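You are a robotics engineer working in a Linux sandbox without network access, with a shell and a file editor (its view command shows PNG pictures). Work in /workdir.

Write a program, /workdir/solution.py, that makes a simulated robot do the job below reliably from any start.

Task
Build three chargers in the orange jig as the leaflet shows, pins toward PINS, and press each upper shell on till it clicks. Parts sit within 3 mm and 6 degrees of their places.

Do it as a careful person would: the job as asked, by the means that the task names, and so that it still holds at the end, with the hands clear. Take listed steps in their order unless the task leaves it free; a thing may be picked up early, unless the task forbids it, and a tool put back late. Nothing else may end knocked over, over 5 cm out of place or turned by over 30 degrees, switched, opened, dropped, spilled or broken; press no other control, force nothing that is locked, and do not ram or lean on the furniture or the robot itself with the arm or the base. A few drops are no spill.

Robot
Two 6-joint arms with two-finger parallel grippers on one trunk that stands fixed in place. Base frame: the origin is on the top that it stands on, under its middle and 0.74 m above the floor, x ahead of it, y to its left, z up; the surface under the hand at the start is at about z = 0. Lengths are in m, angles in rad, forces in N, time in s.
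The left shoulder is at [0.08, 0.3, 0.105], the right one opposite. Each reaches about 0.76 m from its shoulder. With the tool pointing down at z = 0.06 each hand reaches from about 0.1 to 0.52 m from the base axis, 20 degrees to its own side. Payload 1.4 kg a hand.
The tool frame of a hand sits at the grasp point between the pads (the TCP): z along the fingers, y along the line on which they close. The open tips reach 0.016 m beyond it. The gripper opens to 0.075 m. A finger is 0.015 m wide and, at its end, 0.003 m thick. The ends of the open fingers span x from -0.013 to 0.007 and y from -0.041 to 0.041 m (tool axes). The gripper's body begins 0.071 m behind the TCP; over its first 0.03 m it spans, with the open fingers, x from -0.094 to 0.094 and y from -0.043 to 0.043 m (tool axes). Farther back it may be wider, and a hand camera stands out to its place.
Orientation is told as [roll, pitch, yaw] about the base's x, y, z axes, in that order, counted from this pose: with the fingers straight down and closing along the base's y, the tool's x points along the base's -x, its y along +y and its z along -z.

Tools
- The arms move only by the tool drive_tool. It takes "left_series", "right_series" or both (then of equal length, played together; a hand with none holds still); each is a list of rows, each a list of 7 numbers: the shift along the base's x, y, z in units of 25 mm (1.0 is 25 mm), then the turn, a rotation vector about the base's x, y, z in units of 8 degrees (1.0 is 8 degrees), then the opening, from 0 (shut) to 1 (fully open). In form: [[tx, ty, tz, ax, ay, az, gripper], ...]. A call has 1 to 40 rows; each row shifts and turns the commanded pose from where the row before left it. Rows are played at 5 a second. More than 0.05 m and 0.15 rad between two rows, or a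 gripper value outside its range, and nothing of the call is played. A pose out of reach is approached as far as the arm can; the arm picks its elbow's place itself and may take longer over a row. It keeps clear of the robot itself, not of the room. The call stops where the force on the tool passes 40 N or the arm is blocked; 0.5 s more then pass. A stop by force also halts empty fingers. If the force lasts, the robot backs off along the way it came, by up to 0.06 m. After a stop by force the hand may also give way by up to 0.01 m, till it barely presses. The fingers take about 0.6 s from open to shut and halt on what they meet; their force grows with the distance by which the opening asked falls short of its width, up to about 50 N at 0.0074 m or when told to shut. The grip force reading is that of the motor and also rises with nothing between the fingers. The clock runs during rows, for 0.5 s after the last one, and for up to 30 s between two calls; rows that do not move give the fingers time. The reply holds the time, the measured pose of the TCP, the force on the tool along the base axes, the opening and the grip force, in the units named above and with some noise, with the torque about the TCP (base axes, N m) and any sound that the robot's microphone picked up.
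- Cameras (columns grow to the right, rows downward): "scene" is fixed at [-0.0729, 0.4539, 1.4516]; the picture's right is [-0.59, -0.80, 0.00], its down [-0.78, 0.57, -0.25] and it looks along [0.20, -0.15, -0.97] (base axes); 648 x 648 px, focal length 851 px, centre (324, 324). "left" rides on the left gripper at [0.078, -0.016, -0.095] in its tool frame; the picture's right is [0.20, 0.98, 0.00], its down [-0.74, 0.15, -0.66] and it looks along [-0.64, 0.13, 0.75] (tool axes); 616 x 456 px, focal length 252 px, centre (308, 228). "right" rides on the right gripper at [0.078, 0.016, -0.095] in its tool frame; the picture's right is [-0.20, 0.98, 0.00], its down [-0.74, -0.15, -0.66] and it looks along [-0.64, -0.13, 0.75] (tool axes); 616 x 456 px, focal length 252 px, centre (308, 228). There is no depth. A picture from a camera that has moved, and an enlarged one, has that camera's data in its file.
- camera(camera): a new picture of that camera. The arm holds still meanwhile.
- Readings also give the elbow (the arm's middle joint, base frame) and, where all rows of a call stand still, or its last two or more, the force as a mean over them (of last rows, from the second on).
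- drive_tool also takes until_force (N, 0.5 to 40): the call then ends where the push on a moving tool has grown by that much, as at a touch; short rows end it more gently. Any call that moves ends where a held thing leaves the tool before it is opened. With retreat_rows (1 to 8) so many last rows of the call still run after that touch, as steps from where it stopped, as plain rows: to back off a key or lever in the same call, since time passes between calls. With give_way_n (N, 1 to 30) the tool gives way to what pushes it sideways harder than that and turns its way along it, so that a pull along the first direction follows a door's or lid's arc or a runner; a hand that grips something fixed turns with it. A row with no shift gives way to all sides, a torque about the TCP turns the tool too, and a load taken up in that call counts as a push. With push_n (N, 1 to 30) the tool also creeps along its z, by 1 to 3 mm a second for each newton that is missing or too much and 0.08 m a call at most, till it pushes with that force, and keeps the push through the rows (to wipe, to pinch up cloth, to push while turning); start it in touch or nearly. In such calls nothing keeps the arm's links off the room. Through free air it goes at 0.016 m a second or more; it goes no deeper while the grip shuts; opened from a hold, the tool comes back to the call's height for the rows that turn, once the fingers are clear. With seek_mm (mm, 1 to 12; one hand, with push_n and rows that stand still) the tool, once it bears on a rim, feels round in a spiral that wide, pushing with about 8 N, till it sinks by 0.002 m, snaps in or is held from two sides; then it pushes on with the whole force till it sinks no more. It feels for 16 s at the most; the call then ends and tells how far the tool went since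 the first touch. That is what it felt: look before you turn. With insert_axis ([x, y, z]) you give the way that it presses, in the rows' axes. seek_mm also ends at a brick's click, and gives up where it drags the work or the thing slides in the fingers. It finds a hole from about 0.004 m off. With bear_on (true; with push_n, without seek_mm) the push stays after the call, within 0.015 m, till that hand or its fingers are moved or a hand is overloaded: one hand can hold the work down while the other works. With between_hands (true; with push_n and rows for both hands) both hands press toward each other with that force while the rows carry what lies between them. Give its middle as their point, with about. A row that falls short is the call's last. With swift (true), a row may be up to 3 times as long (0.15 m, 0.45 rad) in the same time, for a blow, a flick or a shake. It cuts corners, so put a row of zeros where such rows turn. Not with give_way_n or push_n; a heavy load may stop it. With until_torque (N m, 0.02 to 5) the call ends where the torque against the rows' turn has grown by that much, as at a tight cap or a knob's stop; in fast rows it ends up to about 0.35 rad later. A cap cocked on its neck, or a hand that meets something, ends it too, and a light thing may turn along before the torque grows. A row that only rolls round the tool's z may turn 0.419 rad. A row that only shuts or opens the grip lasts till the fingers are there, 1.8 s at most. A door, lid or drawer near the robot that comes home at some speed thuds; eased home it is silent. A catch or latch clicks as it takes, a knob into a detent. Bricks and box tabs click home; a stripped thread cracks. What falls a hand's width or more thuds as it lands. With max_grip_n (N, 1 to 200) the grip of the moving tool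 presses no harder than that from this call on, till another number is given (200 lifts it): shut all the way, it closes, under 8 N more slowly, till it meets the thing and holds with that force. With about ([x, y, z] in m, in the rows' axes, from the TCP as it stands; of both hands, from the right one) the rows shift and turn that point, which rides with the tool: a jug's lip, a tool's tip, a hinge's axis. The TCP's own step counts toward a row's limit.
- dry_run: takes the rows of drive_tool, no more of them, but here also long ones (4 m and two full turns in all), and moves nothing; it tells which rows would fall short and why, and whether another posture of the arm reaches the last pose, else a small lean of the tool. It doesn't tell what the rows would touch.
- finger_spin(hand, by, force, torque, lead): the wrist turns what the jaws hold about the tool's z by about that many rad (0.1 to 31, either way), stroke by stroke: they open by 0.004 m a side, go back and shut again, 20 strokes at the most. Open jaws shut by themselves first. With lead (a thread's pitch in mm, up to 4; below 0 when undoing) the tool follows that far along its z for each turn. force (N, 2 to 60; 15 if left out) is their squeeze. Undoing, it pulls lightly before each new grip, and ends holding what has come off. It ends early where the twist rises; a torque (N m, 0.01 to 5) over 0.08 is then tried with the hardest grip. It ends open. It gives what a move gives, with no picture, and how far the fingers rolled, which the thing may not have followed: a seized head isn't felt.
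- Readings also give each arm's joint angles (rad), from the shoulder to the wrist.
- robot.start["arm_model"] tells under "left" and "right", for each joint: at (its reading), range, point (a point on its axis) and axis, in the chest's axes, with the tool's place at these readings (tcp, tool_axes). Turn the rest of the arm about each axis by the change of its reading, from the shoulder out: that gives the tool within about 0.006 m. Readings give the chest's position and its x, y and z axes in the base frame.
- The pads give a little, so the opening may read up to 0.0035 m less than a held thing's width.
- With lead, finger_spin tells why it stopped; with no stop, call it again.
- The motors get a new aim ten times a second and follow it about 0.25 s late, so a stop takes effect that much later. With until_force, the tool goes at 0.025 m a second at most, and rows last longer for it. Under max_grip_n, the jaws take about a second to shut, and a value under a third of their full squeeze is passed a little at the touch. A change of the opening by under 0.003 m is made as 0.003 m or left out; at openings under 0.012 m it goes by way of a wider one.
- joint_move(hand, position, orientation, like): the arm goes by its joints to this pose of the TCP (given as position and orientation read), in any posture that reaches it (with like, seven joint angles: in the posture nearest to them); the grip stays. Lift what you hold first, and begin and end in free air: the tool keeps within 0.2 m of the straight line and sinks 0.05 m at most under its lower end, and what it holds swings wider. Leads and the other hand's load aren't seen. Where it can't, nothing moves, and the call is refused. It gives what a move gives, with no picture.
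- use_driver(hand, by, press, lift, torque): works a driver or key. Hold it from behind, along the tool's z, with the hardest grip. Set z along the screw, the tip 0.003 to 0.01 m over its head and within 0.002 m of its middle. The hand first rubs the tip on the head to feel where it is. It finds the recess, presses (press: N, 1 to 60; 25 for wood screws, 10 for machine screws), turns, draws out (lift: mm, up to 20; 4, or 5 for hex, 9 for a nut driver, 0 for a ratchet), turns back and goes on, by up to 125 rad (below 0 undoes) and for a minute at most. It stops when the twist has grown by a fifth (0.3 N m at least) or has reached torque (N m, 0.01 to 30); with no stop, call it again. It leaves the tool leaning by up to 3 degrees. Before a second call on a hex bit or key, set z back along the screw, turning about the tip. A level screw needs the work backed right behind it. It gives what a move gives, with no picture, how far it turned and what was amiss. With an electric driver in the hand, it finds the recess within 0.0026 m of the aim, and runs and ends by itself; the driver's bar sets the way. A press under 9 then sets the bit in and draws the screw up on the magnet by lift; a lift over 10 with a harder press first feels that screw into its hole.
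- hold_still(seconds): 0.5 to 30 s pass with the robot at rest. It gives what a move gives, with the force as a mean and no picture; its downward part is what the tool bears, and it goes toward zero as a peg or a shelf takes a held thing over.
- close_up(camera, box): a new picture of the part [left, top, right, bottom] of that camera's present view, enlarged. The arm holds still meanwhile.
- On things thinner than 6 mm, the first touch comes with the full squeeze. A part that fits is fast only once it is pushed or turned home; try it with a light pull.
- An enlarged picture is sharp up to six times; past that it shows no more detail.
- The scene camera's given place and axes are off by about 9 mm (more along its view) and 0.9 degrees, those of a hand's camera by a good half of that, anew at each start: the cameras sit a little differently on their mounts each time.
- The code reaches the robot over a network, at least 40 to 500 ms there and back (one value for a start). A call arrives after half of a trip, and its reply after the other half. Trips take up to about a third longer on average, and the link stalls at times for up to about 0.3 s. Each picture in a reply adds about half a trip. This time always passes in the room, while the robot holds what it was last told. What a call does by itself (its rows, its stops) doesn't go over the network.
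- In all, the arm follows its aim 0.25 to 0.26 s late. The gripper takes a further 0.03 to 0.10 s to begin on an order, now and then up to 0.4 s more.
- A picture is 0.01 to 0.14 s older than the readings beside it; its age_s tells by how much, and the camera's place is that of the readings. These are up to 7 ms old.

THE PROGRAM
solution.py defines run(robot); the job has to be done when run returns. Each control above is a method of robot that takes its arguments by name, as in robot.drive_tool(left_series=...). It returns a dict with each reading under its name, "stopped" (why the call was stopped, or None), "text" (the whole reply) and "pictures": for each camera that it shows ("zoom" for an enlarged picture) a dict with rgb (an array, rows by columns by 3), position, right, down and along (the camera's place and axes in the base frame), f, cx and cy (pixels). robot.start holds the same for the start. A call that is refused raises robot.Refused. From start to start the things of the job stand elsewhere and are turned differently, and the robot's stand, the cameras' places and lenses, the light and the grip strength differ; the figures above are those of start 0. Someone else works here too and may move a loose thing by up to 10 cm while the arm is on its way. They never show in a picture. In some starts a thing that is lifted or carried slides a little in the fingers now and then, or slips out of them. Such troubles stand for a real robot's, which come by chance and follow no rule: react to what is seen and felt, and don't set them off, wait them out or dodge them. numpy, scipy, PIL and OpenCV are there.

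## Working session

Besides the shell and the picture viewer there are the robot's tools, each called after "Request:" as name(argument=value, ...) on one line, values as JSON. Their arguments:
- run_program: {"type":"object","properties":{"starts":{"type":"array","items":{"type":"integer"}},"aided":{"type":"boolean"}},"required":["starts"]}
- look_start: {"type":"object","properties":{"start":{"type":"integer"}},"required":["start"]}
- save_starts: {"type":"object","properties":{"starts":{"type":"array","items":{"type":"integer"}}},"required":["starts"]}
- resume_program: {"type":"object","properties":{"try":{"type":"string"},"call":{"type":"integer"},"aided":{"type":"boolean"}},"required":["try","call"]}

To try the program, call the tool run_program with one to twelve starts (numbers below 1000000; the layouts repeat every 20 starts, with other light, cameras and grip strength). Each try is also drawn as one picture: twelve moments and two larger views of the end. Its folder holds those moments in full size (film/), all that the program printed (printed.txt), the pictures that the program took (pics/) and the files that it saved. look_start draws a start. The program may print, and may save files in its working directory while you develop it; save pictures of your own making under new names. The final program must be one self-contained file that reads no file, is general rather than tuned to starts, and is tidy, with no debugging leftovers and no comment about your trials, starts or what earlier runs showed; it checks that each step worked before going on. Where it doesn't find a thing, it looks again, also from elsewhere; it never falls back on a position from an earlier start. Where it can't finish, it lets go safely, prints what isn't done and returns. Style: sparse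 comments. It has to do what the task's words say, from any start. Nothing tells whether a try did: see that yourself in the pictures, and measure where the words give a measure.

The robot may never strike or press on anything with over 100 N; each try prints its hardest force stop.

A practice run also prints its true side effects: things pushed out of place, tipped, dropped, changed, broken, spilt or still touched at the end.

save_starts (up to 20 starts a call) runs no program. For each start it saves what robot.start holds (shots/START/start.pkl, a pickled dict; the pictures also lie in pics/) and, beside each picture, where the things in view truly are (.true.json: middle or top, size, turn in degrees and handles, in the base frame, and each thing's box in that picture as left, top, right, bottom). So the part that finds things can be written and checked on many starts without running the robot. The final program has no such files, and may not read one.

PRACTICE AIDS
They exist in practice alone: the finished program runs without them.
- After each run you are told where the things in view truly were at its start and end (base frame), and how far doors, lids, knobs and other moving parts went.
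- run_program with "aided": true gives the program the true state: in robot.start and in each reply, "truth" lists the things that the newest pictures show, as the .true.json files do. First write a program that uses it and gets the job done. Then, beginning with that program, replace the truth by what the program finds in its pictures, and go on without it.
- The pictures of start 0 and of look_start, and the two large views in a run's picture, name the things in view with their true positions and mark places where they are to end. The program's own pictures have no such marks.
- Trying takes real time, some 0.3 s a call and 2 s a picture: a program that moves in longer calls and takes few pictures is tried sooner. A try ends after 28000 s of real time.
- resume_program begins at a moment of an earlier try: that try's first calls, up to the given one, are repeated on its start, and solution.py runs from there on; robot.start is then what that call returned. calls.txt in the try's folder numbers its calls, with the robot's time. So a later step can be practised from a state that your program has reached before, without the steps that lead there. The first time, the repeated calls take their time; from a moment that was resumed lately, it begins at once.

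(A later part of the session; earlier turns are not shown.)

Request:
run_program(starts=[132,133,134,135,136,137,138,139,140,141,143,146])

```text
start 132: the program ran to its end; ended at 1225 s after 849 calls; force stops 0; side effects: none; picture: runs/036_start132/film.png
truly, at the start (base frame, m): lower shell middle [0.301, 0.122, 0.009], turned -70.0 degrees; charger board middle [0.411, 0.163, 0.013], turned -70.0 degrees; pin block middle [0.324, -0.313, 0.014], turned -89.0 degrees; port block middle [0.478, 0.188, 0.014], turned -70.0 degrees; heat shield middle [0.389, -0.311, 0.013], turned -89.0 degrees; lower shell middle [0.274, 0.193, 0.009], turned -70.0 degrees; charger board middle [0.385, 0.234, 0.013], turned -70.0 degrees; pin block middle [0.326, -0.389, 0.014], turned -89.0 degrees; port block middle [0.451, 0.259, 0.014], turned -70.0 degrees; heat shield middle [0.391, -0.387, 0.013], turned -89.0 degrees; lower shell middle [0.248, 0.265, 0.009], turned -70.0 degrees; charger board middle [0.359, 0.306, 0.013], turned -70.0 degrees; pin block middle [0.327, -0.465, 0.014], turned -89.0 degrees; port block middle [0.425, 0.33, 0.014], turned -70.0 degrees; heat shield middle [0.393, -0.463, 0.013], turned -89.0 degrees; upper shell middle [0.22, -0.315, 0.013], turned -89.0 degrees
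truly, at the end (base frame, m): lower shell middle [0.305, -0.1, 0.017], turned -90.0 degrees; pin block middle [0.361, -0.022, 0.024], turned -90.0 degrees; heat shield middle [0.299, -0.022, 0.026], turned -90.0 degrees; lower shell middle [0.305, -0.178, 0.017], turned -90.0 degrees; pin block middle [0.361, -0.1, 0.024], turned -90.0 degrees; port block middle [0.257, -0.099, 0.024], turned -90.0 degrees; lower shell middle [0.305, -0.022, 0.017], turned -90.0 degrees; charger board middle [0.305, -0.022, 0.023], turned -90.0 degrees; pin block middle [0.361, -0.178, 0.024], turned -90.0 degrees; port block middle [0.257, -0.023, 0.024], turned -90.0 degrees; upper shell middle [0.305, -0.022, 0.031], turned -90.0 degrees; upper shell middle [0.305, -0.1, 0.031], turned -90.0 degrees; upper shell middle [0.305, -0.178, 0.031], turned -90.0 degrees; load stick middle [0.314, 0.442, 0.033], turned 90.0 degrees; grey kitting tray middle [0.296, -0.389, 0.005], turned -89.0 degrees; load holder middle [0.34, 0.47, 0.007], turned -90.0 degrees
charger 1: done
charger 2: done
charger 3: done
real 1730 s, cpu 48 s

start 133: the program ran to its end; ended at 989 s after 755 calls; force stops 0; side effects: none; picture: runs/036_start133/film.png
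truly, at the start (base frame, m): lower shell middle [0.246, 0.229, 0.009], turned -82.0 degrees; charger board middle [0.363, 0.246, 0.013], turned -82.0 degrees; pin block middle [0.318, -0.15, 0.014], turned -77.0 degrees; port block middle [0.433, 0.256, 0.014], turned -82.0 degrees; heat shield middle [0.382, -0.136, 0.013], turned -77.0 degrees; lower shell middle [0.235, 0.304, 0.009], turned -82.0 degrees; charger board middle [0.352, 0.321, 0.013], turned -82.0 degrees; pin block middle [0.335, -0.224, 0.014], turned -77.0 degrees; port block middle [0.421, 0.332, 0.014], turned -82.0 degrees; heat shield middle [0.399, -0.21, 0.013], turned -77.0 degrees; lower shell middle [0.224, 0.379, 0.009], turned -82.0 degrees; charger board middle [0.34, 0.396, 0.013], turned -82.0 degrees; pin block middle [0.352, -0.299, 0.014], turned -77.0 degrees; port block middle [0.41, 0.407, 0.014], turned -82.0 degrees; heat shield middle [0.416, -0.284, 0.013], turned -77.0 degrees; upper shell middle [0.216, -0.174, 0.013], turned -77.0 degrees
truly, at the end (base frame, m): lower shell middle [0.305, -0.028, 0.017], turned -90.0 degrees; pin block middle [0.361, 0.128, 0.024], turned -90.0 degrees; port block middle [0.257, -0.028, 0.024], turned -90.0 degrees; lower shell middle [0.305, 0.05, 0.017], turned -90.0 degrees; pin block middle [0.361, 0.051, 0.024], turned -90.0 degrees; port block middle [0.257, 0.05, 0.024], turned -90.0 degrees; lower shell middle [0.305, 0.128, 0.017], turned -90.0 degrees; charger board middle [0.305, 0.128, 0.023], turned -90.0 degrees; pin block middle [0.361, -0.027, 0.024], turned -90.0 degrees; port block middle [0.256, 0.127, 0.024], turned -90.0 degrees; upper shell middle [0.305, 0.128, 0.031], turned -90.0 degrees; upper shell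 middle [0.305, 0.05, 0.031], turned -90.0 degrees; upper shell middle [0.305, -0.028, 0.031], turned -90.0 degrees; load stick middle [0.263, 0.592, 0.033], turned 90.0 degrees; black kitting tray middle [0.309, 0.315, 0.005], turned -82.0 degrees; load stick middle [0.314, 0.592, 0.033], turned 90.0 degrees
charger 1: done
charger 2: done
charger 3: done
real 1483 s, cpu 50 s

start 134: the program ran to its end; ended at 1345 s after 928 calls; force stops 0; side effects: none; picture: runs/036_start134/film.png
truly, at the start (base frame, m): lower shell middle [0.212, 0.401, 0.009], turned -99.0 degrees; charger board middle [0.329, 0.383, 0.013], turned -99.0 degrees; pin block middle [0.366, -0.099, 0.014], turned -88.0 degrees; port block middle [0.399, 0.372, 0.014], turned -99.0 degrees; heat shield middle [0.432, -0.097, 0.013], turned -88.0 degrees; lower shell middle [0.224, 0.476, 0.009], turned -99.0 degrees; charger board middle [0.341, 0.458, 0.013], turned -99.0 degrees; pin block middle [0.369, -0.175, 0.014], turned -88.0 degrees; port block middle [0.41, 0.447, 0.014], turned -99.0 degrees; heat shield middle [0.435, -0.173, 0.013], turned -88.0 degrees; lower shell middle [0.236, 0.551, 0.009], turned -99.0 degrees; charger board middle [0.352, 0.533, 0.013], turned -99.0 degrees; pin block middle [0.372, -0.251, 0.014], turned -88.0 degrees; port block middle [0.422, 0.522, 0.014], turned -99.0 degrees; heat shield middle [0.438, -0.248, 0.013], turned -88.0 degrees; upper shell middle [0.262, -0.103, 0.013], turned -88.0 degrees
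truly, at the end (base frame, m): lower shell middle [0.305, 0.072, 0.017], turned -90.0 degrees; pin block middle [0.361, 0.15, 0.024], turned -90.0 degrees; lower shell middle [0.305, 0.15, 0.017], turned -90.0 degrees; charger board middle [0.305, 0.15, 0.023], turned -90.0 degrees; pin block middle [0.362, 0.072, 0.024], turned -90.0 degrees; lower shell middle [0.305, 0.228, 0.017], turned -90.0 degrees; charger board middle [0.306, 0.228, 0.023], turned -90.0 degrees; pin block middle [0.362, 0.227, 0.024], turned -90.0 degrees; upper shell middle [0.305, 0.228, 0.031], turned -90.0 degrees; upper shell middle [0.305, 0.15, 0.031], turned -90.0 degrees; upper shell middle [0.305, 0.072, 0.031], turned -90.0 degrees; black kitting tray middle [0.298, 0.465, 0.005], turned -99.0 degrees; load stick middle [0.314, 0.692, 0.033], turned 90.0 degrees; grey kitting tray middle [0.34, -0.177, 0.005], turned -88.0 degrees; load stick middle [0.365, 0.692, 0.033], turned 90.0 degrees; load holder middle [0.34, 0.72, 0.007], turned -90.0 degrees
the left arm fell short; trying again
the left arm fell short; trying again
the left arm fell short; trying again
the left arm fell short; trying again
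charger 1: done
charger 2: done
charger 3: done
real 1900 s, cpu 59 s

start 135: the program ran to its end; ended at 1239 s after 815 calls; force stops 0; side effects: none; picture: runs/036_start135/film.png
truly, at the start (base frame, m): lower shell middle [0.211, 0.452, 0.009], turned -83.0 degrees; charger board middle [0.329, 0.466, 0.013], turned -83.0 degrees; pin block middle [0.292, 0.027, 0.014], turned -107.0 degrees; port block middle [0.399, 0.475, 0.014], turned -83.0 degrees; heat shield middle [0.354, 0.007, 0.013], turned -107.0 degrees; lower shell middle [0.202, 0.527, 0.009], turned -83.0 degrees; charger board middle [0.319, 0.541, 0.013], turned -83.0 degrees; pin block middle [0.269, -0.046, 0.014], turned -107.0 degrees; port block middle [0.389, 0.55, 0.014], turned -83.0 degrees; heat shield middle [0.332, -0.066, 0.013], turned -107.0 degrees; lower shell middle [0.193, 0.603, 0.009], turned -83.0 degrees; charger board middle [0.31, 0.617, 0.013], turned -83.0 degrees; pin block middle [0.246, -0.118, 0.014], turned -107.0 degrees; port block middle [0.38, 0.625, 0.014], turned -83.0 degrees; heat shield middle [0.309, -0.138, 0.013], turned -107.0 degrees; upper shell middle [0.192, 0.058, 0.013], turned -107.0 degrees
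truly, at the end (base frame, m): lower shell middle [0.305, 0.172, 0.017], turned -90.0 degrees; charger board middle [0.306, 0.171, 0.023], turned -90.0 degrees; pin block middle [0.361, 0.328, 0.024], turned -90.0 degrees; port block middle [0.257, 0.172, 0.024], turned -90.0 degrees; heat shield middle [0.299, 0.328, 0.026], turned -91.0 degrees; lower shell middle [0.305, 0.25, 0.017], turned -90.0 degrees; charger board middle [0.304, 0.25, 0.023], turned -90.0 degrees; pin block middle [0.36, 0.25, 0.024], turned -90.0 degrees; port block middle [0.256, 0.25, 0.024], turned -90.0 degrees; heat shield middle [0.297, 0.25, 0.026], turned -90.0 degrees; lower shell middle [0.305, 0.328, 0.017], turned -90.0 degrees; charger board middle [0.306, 0.328, 0.023], turned -90.0 degrees; pin block middle [0.361, 0.171, 0.024], turned -90.0 degrees; port block middle [0.257, 0.328, 0.024], turned -90.0 degrees; heat shield middle [0.297, 0.171, 0.026], turned -90.0 degrees; upper shell middle [0.305, 0.328, 0.031], turned -90.0 degrees
the fingers didn't get down beside the board; trying again
the heat shield has shifted; trying again
charger 1: done
charger 2: done
charger 3: done
real 1788 s, cpu 63 s

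start 136: the program ran to its end; ended at 1419 s after 840 calls; force stops 0; side effects: none; picture: runs/036_start136/film.png
truly, at the start (base frame, m): lower shell middle [0.248, 0.436, 0.009], turned -61.0 degrees; charger board middle [0.352, 0.493, 0.013], turned -61.0 degrees; pin block middle [0.349, 0.061, 0.014], turned -86.0 degrees; port block middle [0.414, 0.526, 0.014], turned -61.0 degrees; heat shield middle [0.414, 0.066, 0.013], turned -86.0 degrees; lower shell middle [0.212, 0.503, 0.009], turned -61.0 degrees; charger board middle [0.315, 0.559, 0.013], turned -61.0 degrees; pin block middle [0.355, -0.014, 0.014], turned -86.0 degrees; port block middle [0.377, 0.593, 0.014], turned -61.0 degrees; heat shield middle [0.42, -0.009, 0.013], turned -86.0 degrees; lower shell middle [0.175, 0.569, 0.009], turned -61.0 degrees; charger board middle [0.279, 0.626, 0.013], turned -61.0 degrees; pin block middle [0.361, -0.09, 0.014], turned -86.0 degrees; port block middle [0.341, 0.66, 0.014], turned -61.0 degrees; heat shield middle [0.426, -0.085, 0.013], turned -86.0 degrees; upper shell middle [0.245, 0.053, 0.013], turned -86.0 degrees
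truly, at the end (base frame, m): lower shell middle [0.305, 0.172, 0.017], turned -90.0 degrees; charger board middle [0.306, 0.172, 0.023], turned -90.0 degrees; pin block middle [0.361, 0.329, 0.024], turned -90.0 degrees; port block middle [0.257, 0.172, 0.024], turned -91.0 degrees; heat shield middle [0.297, 0.329, 0.026], turned -90.0 degrees; lower shell middle [0.305, 0.25, 0.017], turned -90.0 degrees; charger board middle [0.305, 0.25, 0.023], turned -90.0 degrees; pin block middle [0.361, 0.249, 0.024], turned -90.0 degrees; port block middle [0.256, 0.25, 0.024], turned -90.0 degrees; heat shield middle [0.296, 0.25, 0.026], turned -89.0 degrees; lower shell middle [0.305, 0.328, 0.017], turned -90.0 degrees; pin block middle [0.361, 0.172, 0.024], turned -90.0 degrees; heat shield middle [0.297, 0.172, 0.026], turned -90.0 degrees; upper shell middle [0.305, 0.328, 0.031], turned -90.0 degrees; upper shell middle [0.305, 0.25, 0.031], turned -90.0 degrees; upper shell middle [0.305, 0.172, 0.031], turned -90.0 degrees
the port block won't go into its seat; trying again
the fingers didn't get down beside the heat shield; trying again
charger 1: done
charger 2: done
charger 3: done
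real 1968 s, cpu 56 s

start 137: the program ran to its end; ended at 1310 s after 892 calls; force stops 0; side effects: none; picture: runs/036_start137/film.png
truly, at the start (base frame, m): lower shell middle [0.211, 0.366, 0.009], turned -105.0 degrees; charger board middle [0.325, 0.335, 0.013], turned -105.0 degrees; pin block middle [0.387, -0.115, 0.014], turned -86.0 degrees; port block middle [0.393, 0.316, 0.014], turned -105.0 degrees; heat shield middle [0.452, -0.111, 0.013], turned -86.0 degrees; lower shell middle [0.231, 0.439, 0.009], turned -105.0 degrees; charger board middle [0.345, 0.408, 0.013], turned -105.0 degrees; pin block middle [0.392, -0.191, 0.014], turned -86.0 degrees; port block middle [0.413, 0.39, 0.014], turned -105.0 degrees; heat shield middle [0.457, -0.186, 0.013], turned -86.0 degrees; lower shell middle [0.251, 0.512, 0.009], turned -105.0 degrees; charger board middle [0.365, 0.481, 0.013], turned -105.0 degrees; pin block middle [0.397, -0.266, 0.014], turned -86.0 degrees; port block middle [0.433, 0.463, 0.014], turned -105.0 degrees; heat shield middle [0.462, -0.262, 0.013], turned -86.0 degrees; upper shell middle [0.283, -0.121, 0.013], turned -86.0 degrees
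truly, at the end (base frame, m): lower shell middle [0.305, 0.022, 0.017], turned -90.0 degrees; pin block middle [0.361, 0.1, 0.024], turned -90.0 degrees; port block middle [0.258, 0.022, 0.024], turned -90.0 degrees; heat shield middle [0.297, 0.178, 0.026], turned -90.0 degrees; lower shell middle [0.305, 0.1, 0.017], turned -90.0 degrees; pin block middle [0.361, 0.178, 0.024], turned -90.0 degrees; port block middle [0.257, 0.1, 0.024], turned -89.0 degrees; lower shell middle [0.305, 0.178, 0.017], turned -90.0 degrees; charger board middle [0.305, 0.178, 0.023], turned -90.0 degrees; pin block middle [0.361, 0.022, 0.024], turned -91.0 degrees; port block middle [0.256, 0.178, 0.024], turned -90.0 degrees; upper shell middle [0.305, 0.178, 0.031], turned -90.0 degrees; upper shell middle [0.305, 0.1, 0.031], turned -90.0 degrees; upper shell middle [0.305, 0.022, 0.031], turned -90.0 degrees; black kitting tray middle [0.303, 0.419, 0.005], turned -105.0 degrees; grey kitting tray middle [0.363, -0.192, 0.005], turned -86.0 degrees
charger 1: done
charger 2: done
charger 3: done
real 1891 s, cpu 56 s

start 138: the program ran to its end; ended at 1039 s after 824 calls; force stops 0; side effects: none; picture: runs/036_start138/film.png
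truly, at the start (base frame, m): lower shell middle [0.282, 0.222, 0.009], turned -77.0 degrees; charger board middle [0.397, 0.248, 0.013], turned -77.0 degrees; pin block middle [0.362, -0.234, 0.014], turned -102.0 degrees; port block middle [0.466, 0.263, 0.014], turned -77.0 degrees; heat shield middle [0.426, -0.248, 0.013], turned -102.0 degrees; lower shell middle [0.266, 0.297, 0.009], turned -77.0 degrees; charger board middle [0.381, 0.322, 0.013], turned -77.0 degrees; pin block middle [0.346, -0.309, 0.014], turned -102.0 degrees; port block middle [0.45, 0.337, 0.014], turned -77.0 degrees; heat shield middle [0.41, -0.323, 0.013], turned -102.0 degrees; lower shell middle [0.249, 0.371, 0.009], turned -77.0 degrees; charger board middle [0.364, 0.396, 0.013], turned -77.0 degrees; pin block middle [0.33, -0.383, 0.014], turned -102.0 degrees; port block middle [0.433, 0.412, 0.014], turned -77.0 degrees; heat shield middle [0.393, -0.397, 0.013], turned -102.0 degrees; upper shell middle [0.26, -0.212, 0.013], turned -102.0 degrees
truly, at the end (base frame, m): lower shell middle [0.305, -0.078, 0.017], turned -90.0 degrees; charger board middle [0.304, -0.078, 0.023], turned -90.0 degrees; pin block middle [0.361, 0.079, 0.024], turned -90.0 degrees; port block middle [0.257, -0.077, 0.024], turned -90.0 degrees; lower shell middle [0.305, 0.0, 0.017], turned -90.0 degrees; charger board middle [0.305, 0.001, 0.023], turned -90.0 degrees; pin block middle [0.361, 0.0, 0.024], turned -90.0 degrees; port block middle [0.256, 0.0, 0.024], turned -90.0 degrees; lower shell middle [0.305, 0.078, 0.017], turned -90.0 degrees; charger board middle [0.306, 0.079, 0.023], turned -90.0 degrees; pin block middle [0.361, -0.077, 0.024], turned -90.0 degrees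; port block middle [0.257, 0.078, 0.024], turned -90.0 degrees; upper shell middle [0.305, 0.078, 0.032], turned -90.0 degrees; upper shell middle [0.305, 0.0, 0.031], turned -90.0 degrees; upper shell middle [0.305, -0.078, 0.031], turned -90.0 degrees; load stick middle [0.263, 0.542, 0.033], turned 90.0 degrees
charger 1: done
charger 2: done
charger 3: done
real 1622 s, cpu 50 s

start 139: the program ran to its end; ended at 1167 s after 877 calls; force stops 0; side effects: none; picture: runs/036_start139/film.png
truly, at the start (base frame, m): lower shell middle [0.234, 0.225, 0.009], turned -102.0 degrees; charger board middle [0.349, 0.201, 0.013], turned -102.0 degrees; pin block middle [0.344, -0.271, 0.014], turned -76.0 degrees; port block middle [0.418, 0.187, 0.014], turned -102.0 degrees; heat shield middle [0.407, -0.254, 0.013], turned -76.0 degrees; lower shell middle [0.249, 0.3, 0.009], turned -102.0 degrees; charger board middle [0.365, 0.276, 0.013], turned -102.0 degrees; pin block middle [0.363, -0.344, 0.014], turned -76.0 degrees; port block middle [0.434, 0.261, 0.014], turned -102.0 degrees; heat shield middle [0.426, -0.328, 0.013], turned -76.0 degrees; lower shell middle [0.265, 0.374, 0.009], turned -102.0 degrees; charger board middle [0.38, 0.35, 0.013], turned -102.0 degrees; pin block middle [0.382, -0.418, 0.014], turned -76.0 degrees; port block middle [0.449, 0.335, 0.014], turned -102.0 degrees; heat shield middle [0.445, -0.402, 0.013], turned -76.0 degrees; upper shell middle [0.243, -0.297, 0.013], turned -76.0 degrees
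truly, at the end (base frame, m): lower shell middle [0.305, -0.128, 0.017], turned -90.0 degrees; pin block middle [0.36, 0.029, 0.024], turned -90.0 degrees; lower shell middle [0.305, -0.05, 0.017], turned -90.0 degrees; port block middle [0.256, -0.049, 0.024], turned -90.0 degrees; lower shell middle [0.305, 0.028, 0.017], turned -90.0 degrees; port block middle [0.256, 0.028, 0.024], turned -90.0 degrees; upper shell middle [0.305, 0.028, 0.031], turned -90.0 degrees; upper shell middle [0.305, -0.05, 0.031], turned -90.0 degrees; upper shell middle [0.305, -0.128, 0.031], turned -90.0 degrees; load stick middle [0.263, 0.492, 0.033], turned 90.0 degrees; load stick middle [0.263, 0.549, 0.033], turned 90.0 degrees; load stick middle [0.314, 0.492, 0.033], turned 90.0 degrees; load stick middle [0.314, 0.549, 0.033], turned 90.0 degrees; load stick middle [0.365, 0.492, 0.033], turned 90.0 degrees; load holder middle [0.34, 0.52, 0.007], turned -90.0 degrees; grey kitting tray middle [0.334, -0.352, 0.005], turned -76.0 degrees
charger 1: done
charger 2: done
charger 3: done
real 1752 s, cpu 49 s

start 140: the program ran to its end; ended at 1059 s after 742 calls; force stops 0; side effects: none; picture: runs/036_start140/film.png
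truly, at the start (base frame, m): lower shell middle [0.164, 0.524, 0.009], turned -107.0 degrees; charger board middle [0.277, 0.491, 0.013], turned -107.0 degrees; pin block middle [0.378, 0.016, 0.014], turned -88.0 degrees; port block middle [0.345, 0.471, 0.014], turned -107.0 degrees; heat shield middle [0.444, 0.018, 0.013], turned -88.0 degrees; lower shell middle [0.185, 0.597, 0.009], turned -107.0 degrees; charger board middle [0.299, 0.564, 0.013], turned -107.0 degrees; pin block middle [0.381, -0.06, 0.014], turned -88.0 degrees; port block middle [0.366, 0.543, 0.014], turned -107.0 degrees; heat shield middle [0.446, -0.058, 0.013], turned -88.0 degrees; lower shell middle [0.207, 0.67, 0.009], turned -107.0 degrees; pin block middle [0.383, -0.136, 0.014], turned -88.0 degrees; port block middle [0.388, 0.616, 0.014], turned -107.0 degrees; heat shield middle [0.449, -0.134, 0.013], turned -88.0 degrees; upper shell middle [0.274, 0.012, 0.013], turned -88.0 degrees; upper shell middle [0.276, -0.064, 0.013], turned -88.0 degrees
truly, at the end (base frame, m): lower shell middle [0.305, 0.172, 0.017], turned -90.0 degrees; charger board middle [0.305, 0.171, 0.023], turned -90.0 degrees; port block middle [0.257, 0.172, 0.024], turned -90.0 degrees; lower shell middle [0.305, 0.25, 0.017], turned -90.0 degrees; charger board middle [0.305, 0.249, 0.023], turned -90.0 degrees; pin block middle [0.361, 0.249, 0.024], turned -90.0 degrees; port block middle [0.257, 0.249, 0.024], turned -90.0 degrees; lower shell middle [0.305, 0.328, 0.017], turned -90.0 degrees; charger board middle [0.305, 0.327, 0.023], turned -90.0 degrees; pin block middle [0.361, 0.171, 0.024], turned -90.0 degrees; port block middle [0.257, 0.328, 0.024], turned -90.0 degrees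; upper shell middle [0.305, 0.328, 0.031], turned -90.0 degrees; upper shell middle [0.305, 0.25, 0.031], turned -90.0 degrees; upper shell middle [0.305, 0.172, 0.031], turned -90.0 degrees; black kitting tray middle [0.257, 0.576, 0.005], turned -107.0 degrees; load stick middle [0.263, 0.792, 0.033], turned 90.0 degrees
charger 1: done
charger 2: done
charger 3: done
real 1530 s, cpu 51 s

start 141: the program ran to its end; ended at 1184 s after 740 calls; force stops 0; side effects: none; picture: runs/036_start141/film.png
truly, at the start (base frame, m): lower shell middle [0.275, 0.479, 0.009], turned -92.0 degrees; charger board middle [0.393, 0.474, 0.013], turned -92.0 degrees; pin block middle [0.351, -0.014, 0.014], turned -113.0 degrees; port block middle [0.463, 0.471, 0.014], turned -92.0 degrees; heat shield middle [0.411, -0.039, 0.013], turned -113.0 degrees; lower shell middle [0.278, 0.555, 0.009], turned -92.0 degrees; charger board middle [0.396, 0.55, 0.013], turned -92.0 degrees; pin block middle [0.321, -0.084, 0.014], turned -113.0 degrees; port block middle [0.466, 0.547, 0.014], turned -92.0 degrees; heat shield middle [0.381, -0.109, 0.013], turned -113.0 degrees; lower shell middle [0.281, 0.631, 0.009], turned -92.0 degrees; charger board middle [0.399, 0.626, 0.013], turned -92.0 degrees; pin block middle [0.291, -0.154, 0.014], turned -113.0 degrees; port block middle [0.469, 0.623, 0.014], turned -92.0 degrees; heat shield middle [0.352, -0.179, 0.013], turned -113.0 degrees; upper shell middle [0.255, 0.027, 0.013], turned -113.0 degrees
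truly, at the end (base frame, m): lower shell middle [0.305, 0.172, 0.017], turned -90.0 degrees; charger board middle [0.305, 0.172, 0.023], turned -90.0 degrees; pin block middle [0.361, 0.328, 0.024], turned -90.0 degrees; port block middle [0.256, 0.172, 0.024], turned -90.0 degrees; heat shield middle [0.298, 0.172, 0.026], turned -90.0 degrees; lower shell middle [0.305, 0.25, 0.017], turned -90.0 degrees; charger board middle [0.305, 0.25, 0.023], turned -90.0 degrees; pin block middle [0.361, 0.25, 0.024], turned -90.0 degrees; port block middle [0.257, 0.25, 0.024], turned -90.0 degrees; heat shield middle [0.298, 0.25, 0.026], turned -90.0 degrees; lower shell middle [0.305, 0.328, 0.017], turned -90.0 degrees; charger board middle [0.306, 0.328, 0.023], turned -90.0 degrees; pin block middle [0.361, 0.171, 0.024], turned -90.0 degrees; port block middle [0.257, 0.328, 0.024], turned -90.0 degrees; heat shield middle [0.297, 0.328, 0.026], turned -90.0 degrees; upper shell middle [0.305, 0.328, 0.031], turned -90.0 degrees
charger 1: done
charger 2: done
charger 3: done
real 1630 s, cpu 53 s

start 143: the program ran to its end; ended at 1147 s after 689 calls; force stops 0; side effects: none; picture: runs/036_start143/film.png
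truly, at the start (base frame, m): lower shell middle [0.245, 0.472, 0.009], turned -103.0 degrees; charger board middle [0.36, 0.445, 0.013], turned -103.0 degrees; pin block middle [0.278, 0.033, 0.014], turned -71.0 degrees; port block middle [0.429, 0.429, 0.014], turned -103.0 degrees; heat shield middle [0.34, 0.054, 0.013], turned -71.0 degrees; lower shell middle [0.262, 0.546, 0.009], turned -103.0 degrees; charger board middle [0.377, 0.519, 0.013], turned -103.0 degrees; pin block middle [0.302, -0.039, 0.014], turned -71.0 degrees; port block middle [0.446, 0.503, 0.014], turned -103.0 degrees; heat shield middle [0.365, -0.018, 0.013], turned -71.0 degrees; lower shell middle [0.28, 0.62, 0.009], turned -103.0 degrees; charger board middle [0.395, 0.593, 0.013], turned -103.0 degrees; pin block middle [0.327, -0.111, 0.014], turned -71.0 degrees; port block middle [0.464, 0.577, 0.014], turned -103.0 degrees; heat shield middle [0.389, -0.09, 0.013], turned -71.0 degrees; upper shell middle [0.179, 0.0, 0.013], turned -71.0 degrees
truly, at the end (base frame, m): lower shell middle [0.305, 0.172, 0.017], turned -90.0 degrees; charger board middle [0.305, 0.171, 0.023], turned -90.0 degrees; port block middle [0.257, 0.171, 0.024], turned -91.0 degrees; lower shell middle [0.305, 0.25, 0.017], turned -90.0 degrees; port block middle [0.257, 0.249, 0.024], turned -90.0 degrees; lower shell middle [0.305, 0.328, 0.017], turned -90.0 degrees; pin block middle [0.361, 0.172, 0.024], turned -90.0 degrees; port block middle [0.257, 0.329, 0.024], turned -90.0 degrees; heat shield middle [0.297, 0.171, 0.026], turned -90.0 degrees; upper shell middle [0.305, 0.328, 0.031], turned -90.0 degrees; upper shell middle [0.305, 0.25, 0.031], turned -90.0 degrees; upper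 shell middle [0.305, 0.172, 0.031], turned -90.0 degrees; black kitting tray middle [0.335, 0.529, 0.005], turned -103.0 degrees; load stick middle [0.263, 0.792, 0.033], turned 90.0 degrees; load stick middle [0.314, 0.792, 0.033], turned 90.0 degrees; load stick middle [0.365, 0.792, 0.033], turned 90.0 degrees
charger 1: done
charger 2: done
charger 3: done
real 1574 s, cpu 46 s

start 146: the program ran to its end; ended at 862 s after 657 calls; force stops 0; side effects: none; picture: runs/036_start146/film.png
truly, at the start (base frame, m): lower shell middle [0.231, 0.453, 0.009], turned -95.0 degrees; charger board middle [0.349, 0.443, 0.013], turned -95.0 degrees; pin block middle [0.308, 0.055, 0.014], turned -105.0 degrees; port block middle [0.419, 0.437, 0.014], turned -95.0 degrees; heat shield middle [0.371, 0.038, 0.013], turned -105.0 degrees; lower shell middle [0.238, 0.529, 0.009], turned -95.0 degrees; charger board middle [0.355, 0.519, 0.013], turned -95.0 degrees; pin block middle [0.288, -0.018, 0.014], turned -105.0 degrees; port block middle [0.426, 0.513, 0.014], turned -95.0 degrees; heat shield middle [0.351, -0.035, 0.013], turned -105.0 degrees; lower shell middle [0.244, 0.604, 0.009], turned -95.0 degrees; charger board middle [0.362, 0.595, 0.013], turned -95.0 degrees; pin block middle [0.268, -0.091, 0.014], turned -105.0 degrees; port block middle [0.432, 0.589, 0.014], turned -95.0 degrees; heat shield middle [0.331, -0.108, 0.013], turned -105.0 degrees; upper shell middle [0.207, 0.083, 0.013], turned -105.0 degrees
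truly, at the end (base frame, m): lower shell middle [0.305, 0.172, 0.017], turned -90.0 degrees; charger board middle [0.304, 0.171, 0.023], turned -90.0 degrees; pin block middle [0.361, 0.328, 0.024], turned -90.0 degrees; port block middle [0.256, 0.172, 0.024], turned -90.0 degrees; lower shell middle [0.305, 0.25, 0.017], turned -90.0 degrees; charger board middle [0.305, 0.25, 0.023], turned -90.0 degrees; pin block middle [0.361, 0.25, 0.024], turned -90.0 degrees; port block middle [0.257, 0.25, 0.024], turned -90.0 degrees; heat shield middle [0.298, 0.249, 0.026], turned -90.0 degrees; lower shell middle [0.305, 0.328, 0.017], turned -90.0 degrees; pin block middle [0.361, 0.172, 0.024], turned -89.0 degrees; heat shield middle [0.297, 0.171, 0.026], turned -89.0 degrees; upper shell middle [0.305, 0.328, 0.031], turned -90.0 degrees; upper shell middle [0.305, 0.25, 0.031], turned -90.0 degrees; upper shell middle [0.305, 0.172, 0.031], turned -90.0 degrees; black kitting tray middle [0.312, 0.522, 0.005], turned -95.0 degrees
charger 1: done
charger 2: done
charger 3: done
real 1285 s, cpu 53 s
```

```bash
cd /workdir && ls && cat build.sh && wc -l src/* && ls runs | tail -15
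```

```text
build.sh
c10.py
c2.py
c3.py
c4.py
c5.py
c6.py
c7.py
c8.py
c9.py
c_jig.py
c_jig2.py
c_lo.py
c_small.py
calib.py
crop.py
dbg.py
dev.py
disc.py
ed.py
held.py
kin.py
lib.py
mont.py
old
ov.py
p9.py
pics
probe_lib.py
res.py
res2.py
runs
shots
solution.py
spot.py
src
src_024
src_026
src_027
src_028
src_029
src_032
src_034
src_035
start0
tmp
vis.py
x1.py
x2.py
x3.py
x4.py
x5.py
x6.py
x7.py
x8.py
x9.py
#!/bin/bash
cd /workdir; cat src/[a-e]_*.py > lib.py
if [ "$1" = final ]; then cp lib.py solution.py; else cat lib.py dbg.py $1 > solution.py; fi
python -m pyflakes lib.py 2>/dev/null; python -c "import lib"; wc -l lib.py
  138 src/a_geometry.py
  141 src/b_things.py
  304 src/c_vision.py
  288 src/d_arm.py
  567 src/e_job.py
 1438 total
035_start129
035_start130
035_start131
036_start132
036_start133
036_start134
036_start135
036_start136
036_start137
036_start138
036_start139
036_start140
036_start141
036_start143
036_start146
```

```bash
cd /workdir && grep -n -i -B12 -A6 "fell short" runs/036_start134/log.txt | head -150
```

```text
1324- 681   1340 PICK left upper shell[ 258.03 -103.08    4.  ] 
1325- 683   1350    r move41 111111 at [ 179.5 -444.2  137.5] miss -1.0 2.2 -2.5 3 6 -3 | dq [ 4. -3. 14. -4.  2.  7.] sag [ 2. 11. -2. -4. -2.  8.] F [2.3, -1.2, 0.3] w 46.6
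1326- 684   1351    l open 62.1 -> 62.0 0.0
1327- 686   1364    l move48 111111 at [ 256.4 -103.3   54.7] miss -1.0 0.1 -2.1 7 -6 0 | dq [ 5.  1.  6. -3.  9.  5.] sag [ -3.  -8.  18. -12.  -0.  -4.] F [0.8, -2.2, 1.6] w 62.0
1328- 687   1365     best #687 upper shell 0.96/187 at [ 259.09 -105.16    6.82] d 1.0 -2.1 2.8 -14 0 -2
1329- 687   1365     fit #687 upper shell 0.88/177 at [ 259.09 -105.18    6.8 ] d 1.0 -2.2 2.8 0 24 3140
1330- 687   1365       unlike #687 upper shell 0.13 yaw 0.04
1331- 687   1365       unlike #687 upper shell 0.17 yaw -3.10
1332- 687   1365       unlike #687 upper shell 0.13 yaw 0.04
1333- 688   1369    l move7 111111 at [ 257.1 -106.    37.7] miss -1.2 1.5 -14.1 19 -0 1 | dq [  4.  17.  26. -25.   9.   4.] sag [ -1.  -2.  24. -18.   3.  -2.] F [2.5, -3.6, 7.9] w 62.0
1334- 689   1370    l move0 001100 at [ 258.  -105.2   36.9] miss -2.0 1.1 -13.4 18 8 -1 | dq [  3.  19.  20. -19.   2.   2.] sag [ -1.  -2.  29. -23.   3.  -2.] F [0.5, -2.7, 7.3] w 62.0
1335- 690   1372    l move0 101111 at [ 256.7 -105.8   36.8] miss -1.2 1.9 -13.3 23 3 1 | dq [  3.  20.  18. -15.   8.   4.] sag [  0.  -2.  34. -28.   6.  -1.] F [2.5, -1.6, 8.4] w 62.0
1336: 691   1373 PRINT the left arm fell short; trying again
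1337- 691   1373 RECOVER left
1338- 692   1375    l open 70.0 -> 70.0 0.0
1339- 692   1375 STOCK upper shell
1340- 694   1388    l move51 111111 at [174. 441. 117.] miss 4.2 0.9 17.9 -8 -45 5 | dq [-19.  -8. -70.  53. -39. -13.] sag [ -8. -10.  13.  -7.  -5.  -8.] F [2.8, 1.0, 1.2] w 70.0
1341- 695   1392    r move16 111111 at [ 215.5 -144.8  133.7] miss 0.2 -1.6 1.2 6 -7 3 | dq [ -4. -12.   5.  -2.   1.  -7.] sag [ 0.  7. -1. -5. -2.  6.] F [-1.1, -2.4, -2.1] w 46.6
1342- 696   1393     best #696 upper shell 0.96/76 at [ 260.92 -104.08    4.26] d -1.8 -1.2 0.3 -9 -4 43
--
1358- 704   1417    l move3 111111 at [ 255.3 -103.    41.7] miss 0.3 -1.6 11.1 -26 -18 1 | dq [  3. -32.  11. -10.   5.   3.] sag [ -6. -21.  14.  -8.  -2.  -5.] F [0.5, -0.8, -0.4] w 55.0
1359- 705   1419     best #705 upper shell 0.95/189 at [ 258.75 -104.56    4.82] d 0.4 -0.1 0.8 -10 4 -0
1360- 705   1419     fit #705 upper shell 0.88/179 at [ 258.77 -104.56    4.77] d 0.4 -0.1 0.8 5 16 3141
1361- 705   1419       unlike #705 upper shell 0.15 yaw 0.04
1362- 705   1419       unlike #705 upper shell 0.18 yaw -3.10
1363- 705   1419       unlike #705 upper shell 0.15 yaw 0.04
1364- 706   1421    l move3 111111 at [ 254.9 -102.    38.3] miss 0.8 -2.3 14.5 -28 -14 -0 | dq [  1. -27. -10.   7.   1.   1.] sag [ -5. -26.  10.  -6.  -2.  -5.] F [1.9, -2.9, -0.4] w 55.0
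1365- 707   1423     best #707 upper shell 0.96/193 at [ 258.4  -104.59    4.63] d -0.2 -0.3 0.6 -9 3 0
1366- 707   1423     fit #707 upper shell 0.88/182 at [ 258.43 -104.58    4.57] d -0.2 -0.3 0.6 -3 -14 -3141
1367- 707   1423       unlike #707 upper shell 0.16 yaw 0.04
1368- 707   1423       unlike #707 upper shell 0.19 yaw -3.10
1369- 707   1423       unlike #707 upper shell 0.16 yaw 0.04
1370: 708   1424 PRINT the left arm fell short; trying again
1371- 708   1424 RECOVER left
1372- 709   1426    l open 63.0 -> 62.9 0.0
1373- 709   1426 STOCK upper shell
1374- 711   1439    l move50 111111 at [173.6 437.7 135.7] miss 5.0 4.5 -0.7 -9 15 -2 | dq [  8.  41. -26.   3.   6.   7.] sag [ -4. -10.   5.  -3.  -1.  -4.] F [2.6, 0.8, 1.0] w 62.9
1375- 712   1444    r move16 111111 at [ 215.1 -146.7  132.8] miss 0.5 0.2 2.1 3 -15 0 | dq [  4. -10.  -1.  -2.   8.   4.] sag [ 1.  6. -1. -5. -0.  5.] F [-1.8, -2.2, -1.6] w 46.6
1376- 713   1445     best #713 upper shell 0.96/76 at [ 260.34 -103.9     4.12] d -1.4 -6.9 0.1 -8 -2 43
--
1391- 718   1467       unlike #718 upper shell 0.17 yaw -3.10
1392- 718   1467       unlike #718 upper shell 0.13 yaw 0.04
1393- 719   1469    l move2 111111 at [ 259.3 -106.7   54.6] miss -3.3 1.9 -2.1 11 11 -2 | dq [ 3.  3.  4.  9. -5.  1.] sag [-7. -8. 11. -2. -6. -9.] F [-0.2, -0.7, 1.8] w 62.9
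1394- 720   1471     best #720 upper shell 0.96/184 at [ 259.97 -103.8     3.89] d 1.3 0.9 -0.1 -8 6 2
1395- 720   1471     fit #720 upper shell 0.88/174 at [ 259.98 -103.8     3.86] d 1.3 0.9 -0.1 -9 -14 -3139
1396- 720   1471       unlike #720 upper shell 0.13 yaw 0.04
1397- 720   1471       unlike #720 upper shell 0.17 yaw -3.10
1398- 720   1471       unlike #720 upper shell 0.13 yaw 0.04
1399- 721   1475    l move8 111111 at [ 258.8 -105.9   37.5] miss -1.4 1.8 -13.9 26 -1 1 | dq [  6.  21.  18. -16.  13.   5.] sag [-5. -3. 16. -7. -2. -7.] F [2.2, -4.1, 8.4] w 62.9
1400- 722   1477    l move0 001100 at [ 257.3 -106.5   37.1] miss 0.2 3.0 -13.6 27 15 3 | dq [-4. 29.  4. -2. -1. -1.] sag [-5. -3. 18. -8. -2. -7.] F [1.6, -2.9, 7.8] w 62.9
1401- 723   1479    l move0 010011 at [ 257.3 -106.5   36.8] miss 0.1 2.6 -13.3 25 7 4 | dq [-1. 25. 10. -8.  5.  3.] sag [-5.  3. 18. -8.  0. -6.] F [-3.3, 8.7, 4.3] w 62.9
1402- 724   1480    l move0 001111 at [ 256.5 -106.5   36.7] miss 0.6 3.3 -13.3 26 4 -1 | dq [ -1.  22.  14. -12.   8.  -4.] sag [ -5.   3.  23. -12.   3.  -8.] F [1.8, -3.7, 8.5] w 62.9
1403: 725   1482 PRINT the left arm fell short; trying again
1404- 725   1482 RECOVER left
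1405- 726   1484    l open 70.9 -> 70.8 0.0
1406- 726   1484 STOCK upper shell
1407- 728   1496    l move51 111111 at [173.8 442.3 116.4] miss 4.4 -0.4 18.4 -27 -30 13 | dq [-17.  12. -84.  72. -41.  -3.] sag [-14.  -5.   5.   0. -10. -10.] F [1.7, 0.4, 1.2] w 70.8
1408- 729   1502    r move16 111111 at [ 217.2 -144.4  134.9] miss -0.0 -1.4 0.1 1 -8 -1 | dq [ -1. -10.   8.  -5.   5.  -0.] sag [ 1.  4.  1. -6.  1.  7.] F [-3.4, -4.0, -3.2] w 46.6
1409- 730   1503     best #730 upper shell 0.96/78 at [ 260.59 -103.91    3.85] d -1.7 -0.9 -0.1 -8 -3 44
--
1413- 731   1505       unlike #731 upper shell 0.16 yaw -3.10
1414- 731   1505       unlike #731 upper shell 0.12 yaw 0.04
1415- 731   1505 SPOT [('upp', 261, -179, 4), ('upp', 261, -104, 4)]
1416- 731   1505 PICK left upper shell[ 260.52 -104.08    4.  ] 
1417- 732   1511    r move16 111111 at [ 178.3 -442.3  135. ] miss 0.2 0.3 0.0 8 -0 -0 | dq [-2.  5. -3.  4. -5. -2.] sag [ 1.  5.  0. -4. -1.  6.] F [1.8, -1.0, 1.2] w 46.6
1418- 733   1512    l open 55.1 -> 55.0 0.1
1419- 735   1523    l move50 111111 at [ 259.1 -101.3   39.6] miss -1.4 -2.7 13.1 -29 -2 4 | dq [  1. -25.  -9.   8. -11.   6.] sag [-13. -10.   1.   3. -14.  -8.] F [2.6, -1.6, 1.7] w 55.0
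1420- 736   1524     best #736 upper shell 0.96/197 at [ 258.66 -104.94    4.78] d -1.9 -0.8 0.8 -11 2 -3
1421- 736   1524     fit #736 upper shell 0.88/185 at [ 258.68 -104.95    4.73] d -1.9 -0.8 0.7 3 18 3138
1422- 736   1524       unlike #736 upper shell 0.15 yaw 0.04
1423- 736   1524       unlike #736 upper shell 0.19 yaw -3.10
1424- 736   1524       unlike #736 upper shell 0.15 yaw 0.04
1425: 737   1527 PRINT the left arm fell short; trying again
1426- 737   1527 RECOVER left
1427- 738   1528    l open 63.0 -> 62.9 0.1
1428- 738   1528 STOCK upper shell
1429- 740   1539    l move50 111111 at [170.8 435.7 137.8] miss 7.9 6.6 -2.7 -3 24 -6 | dq [ 22.  54. -29.  -8.  16.  15.] sag [-8. -5. -4.  0. -9. -3.] F [2.3, 1.1, 1.4] w 62.9
1430- 741   1544    r move16 111111 at [ 213.4 -147.1  133.6] miss 2.4 0.3 1.3 0 -8 1 | dq [-2.  2. -9.  1.  5. -3.] sag [-0.  6. -3. -4.  1.  5.] F [-1.9, -1.8, -2.2] w 46.6
1431- 742   1545     best #742 upper shell 0.96/75 at [ 260.56 -101.8     4.05] d -1.4 -6.8 0.0 -8 -3 37
```

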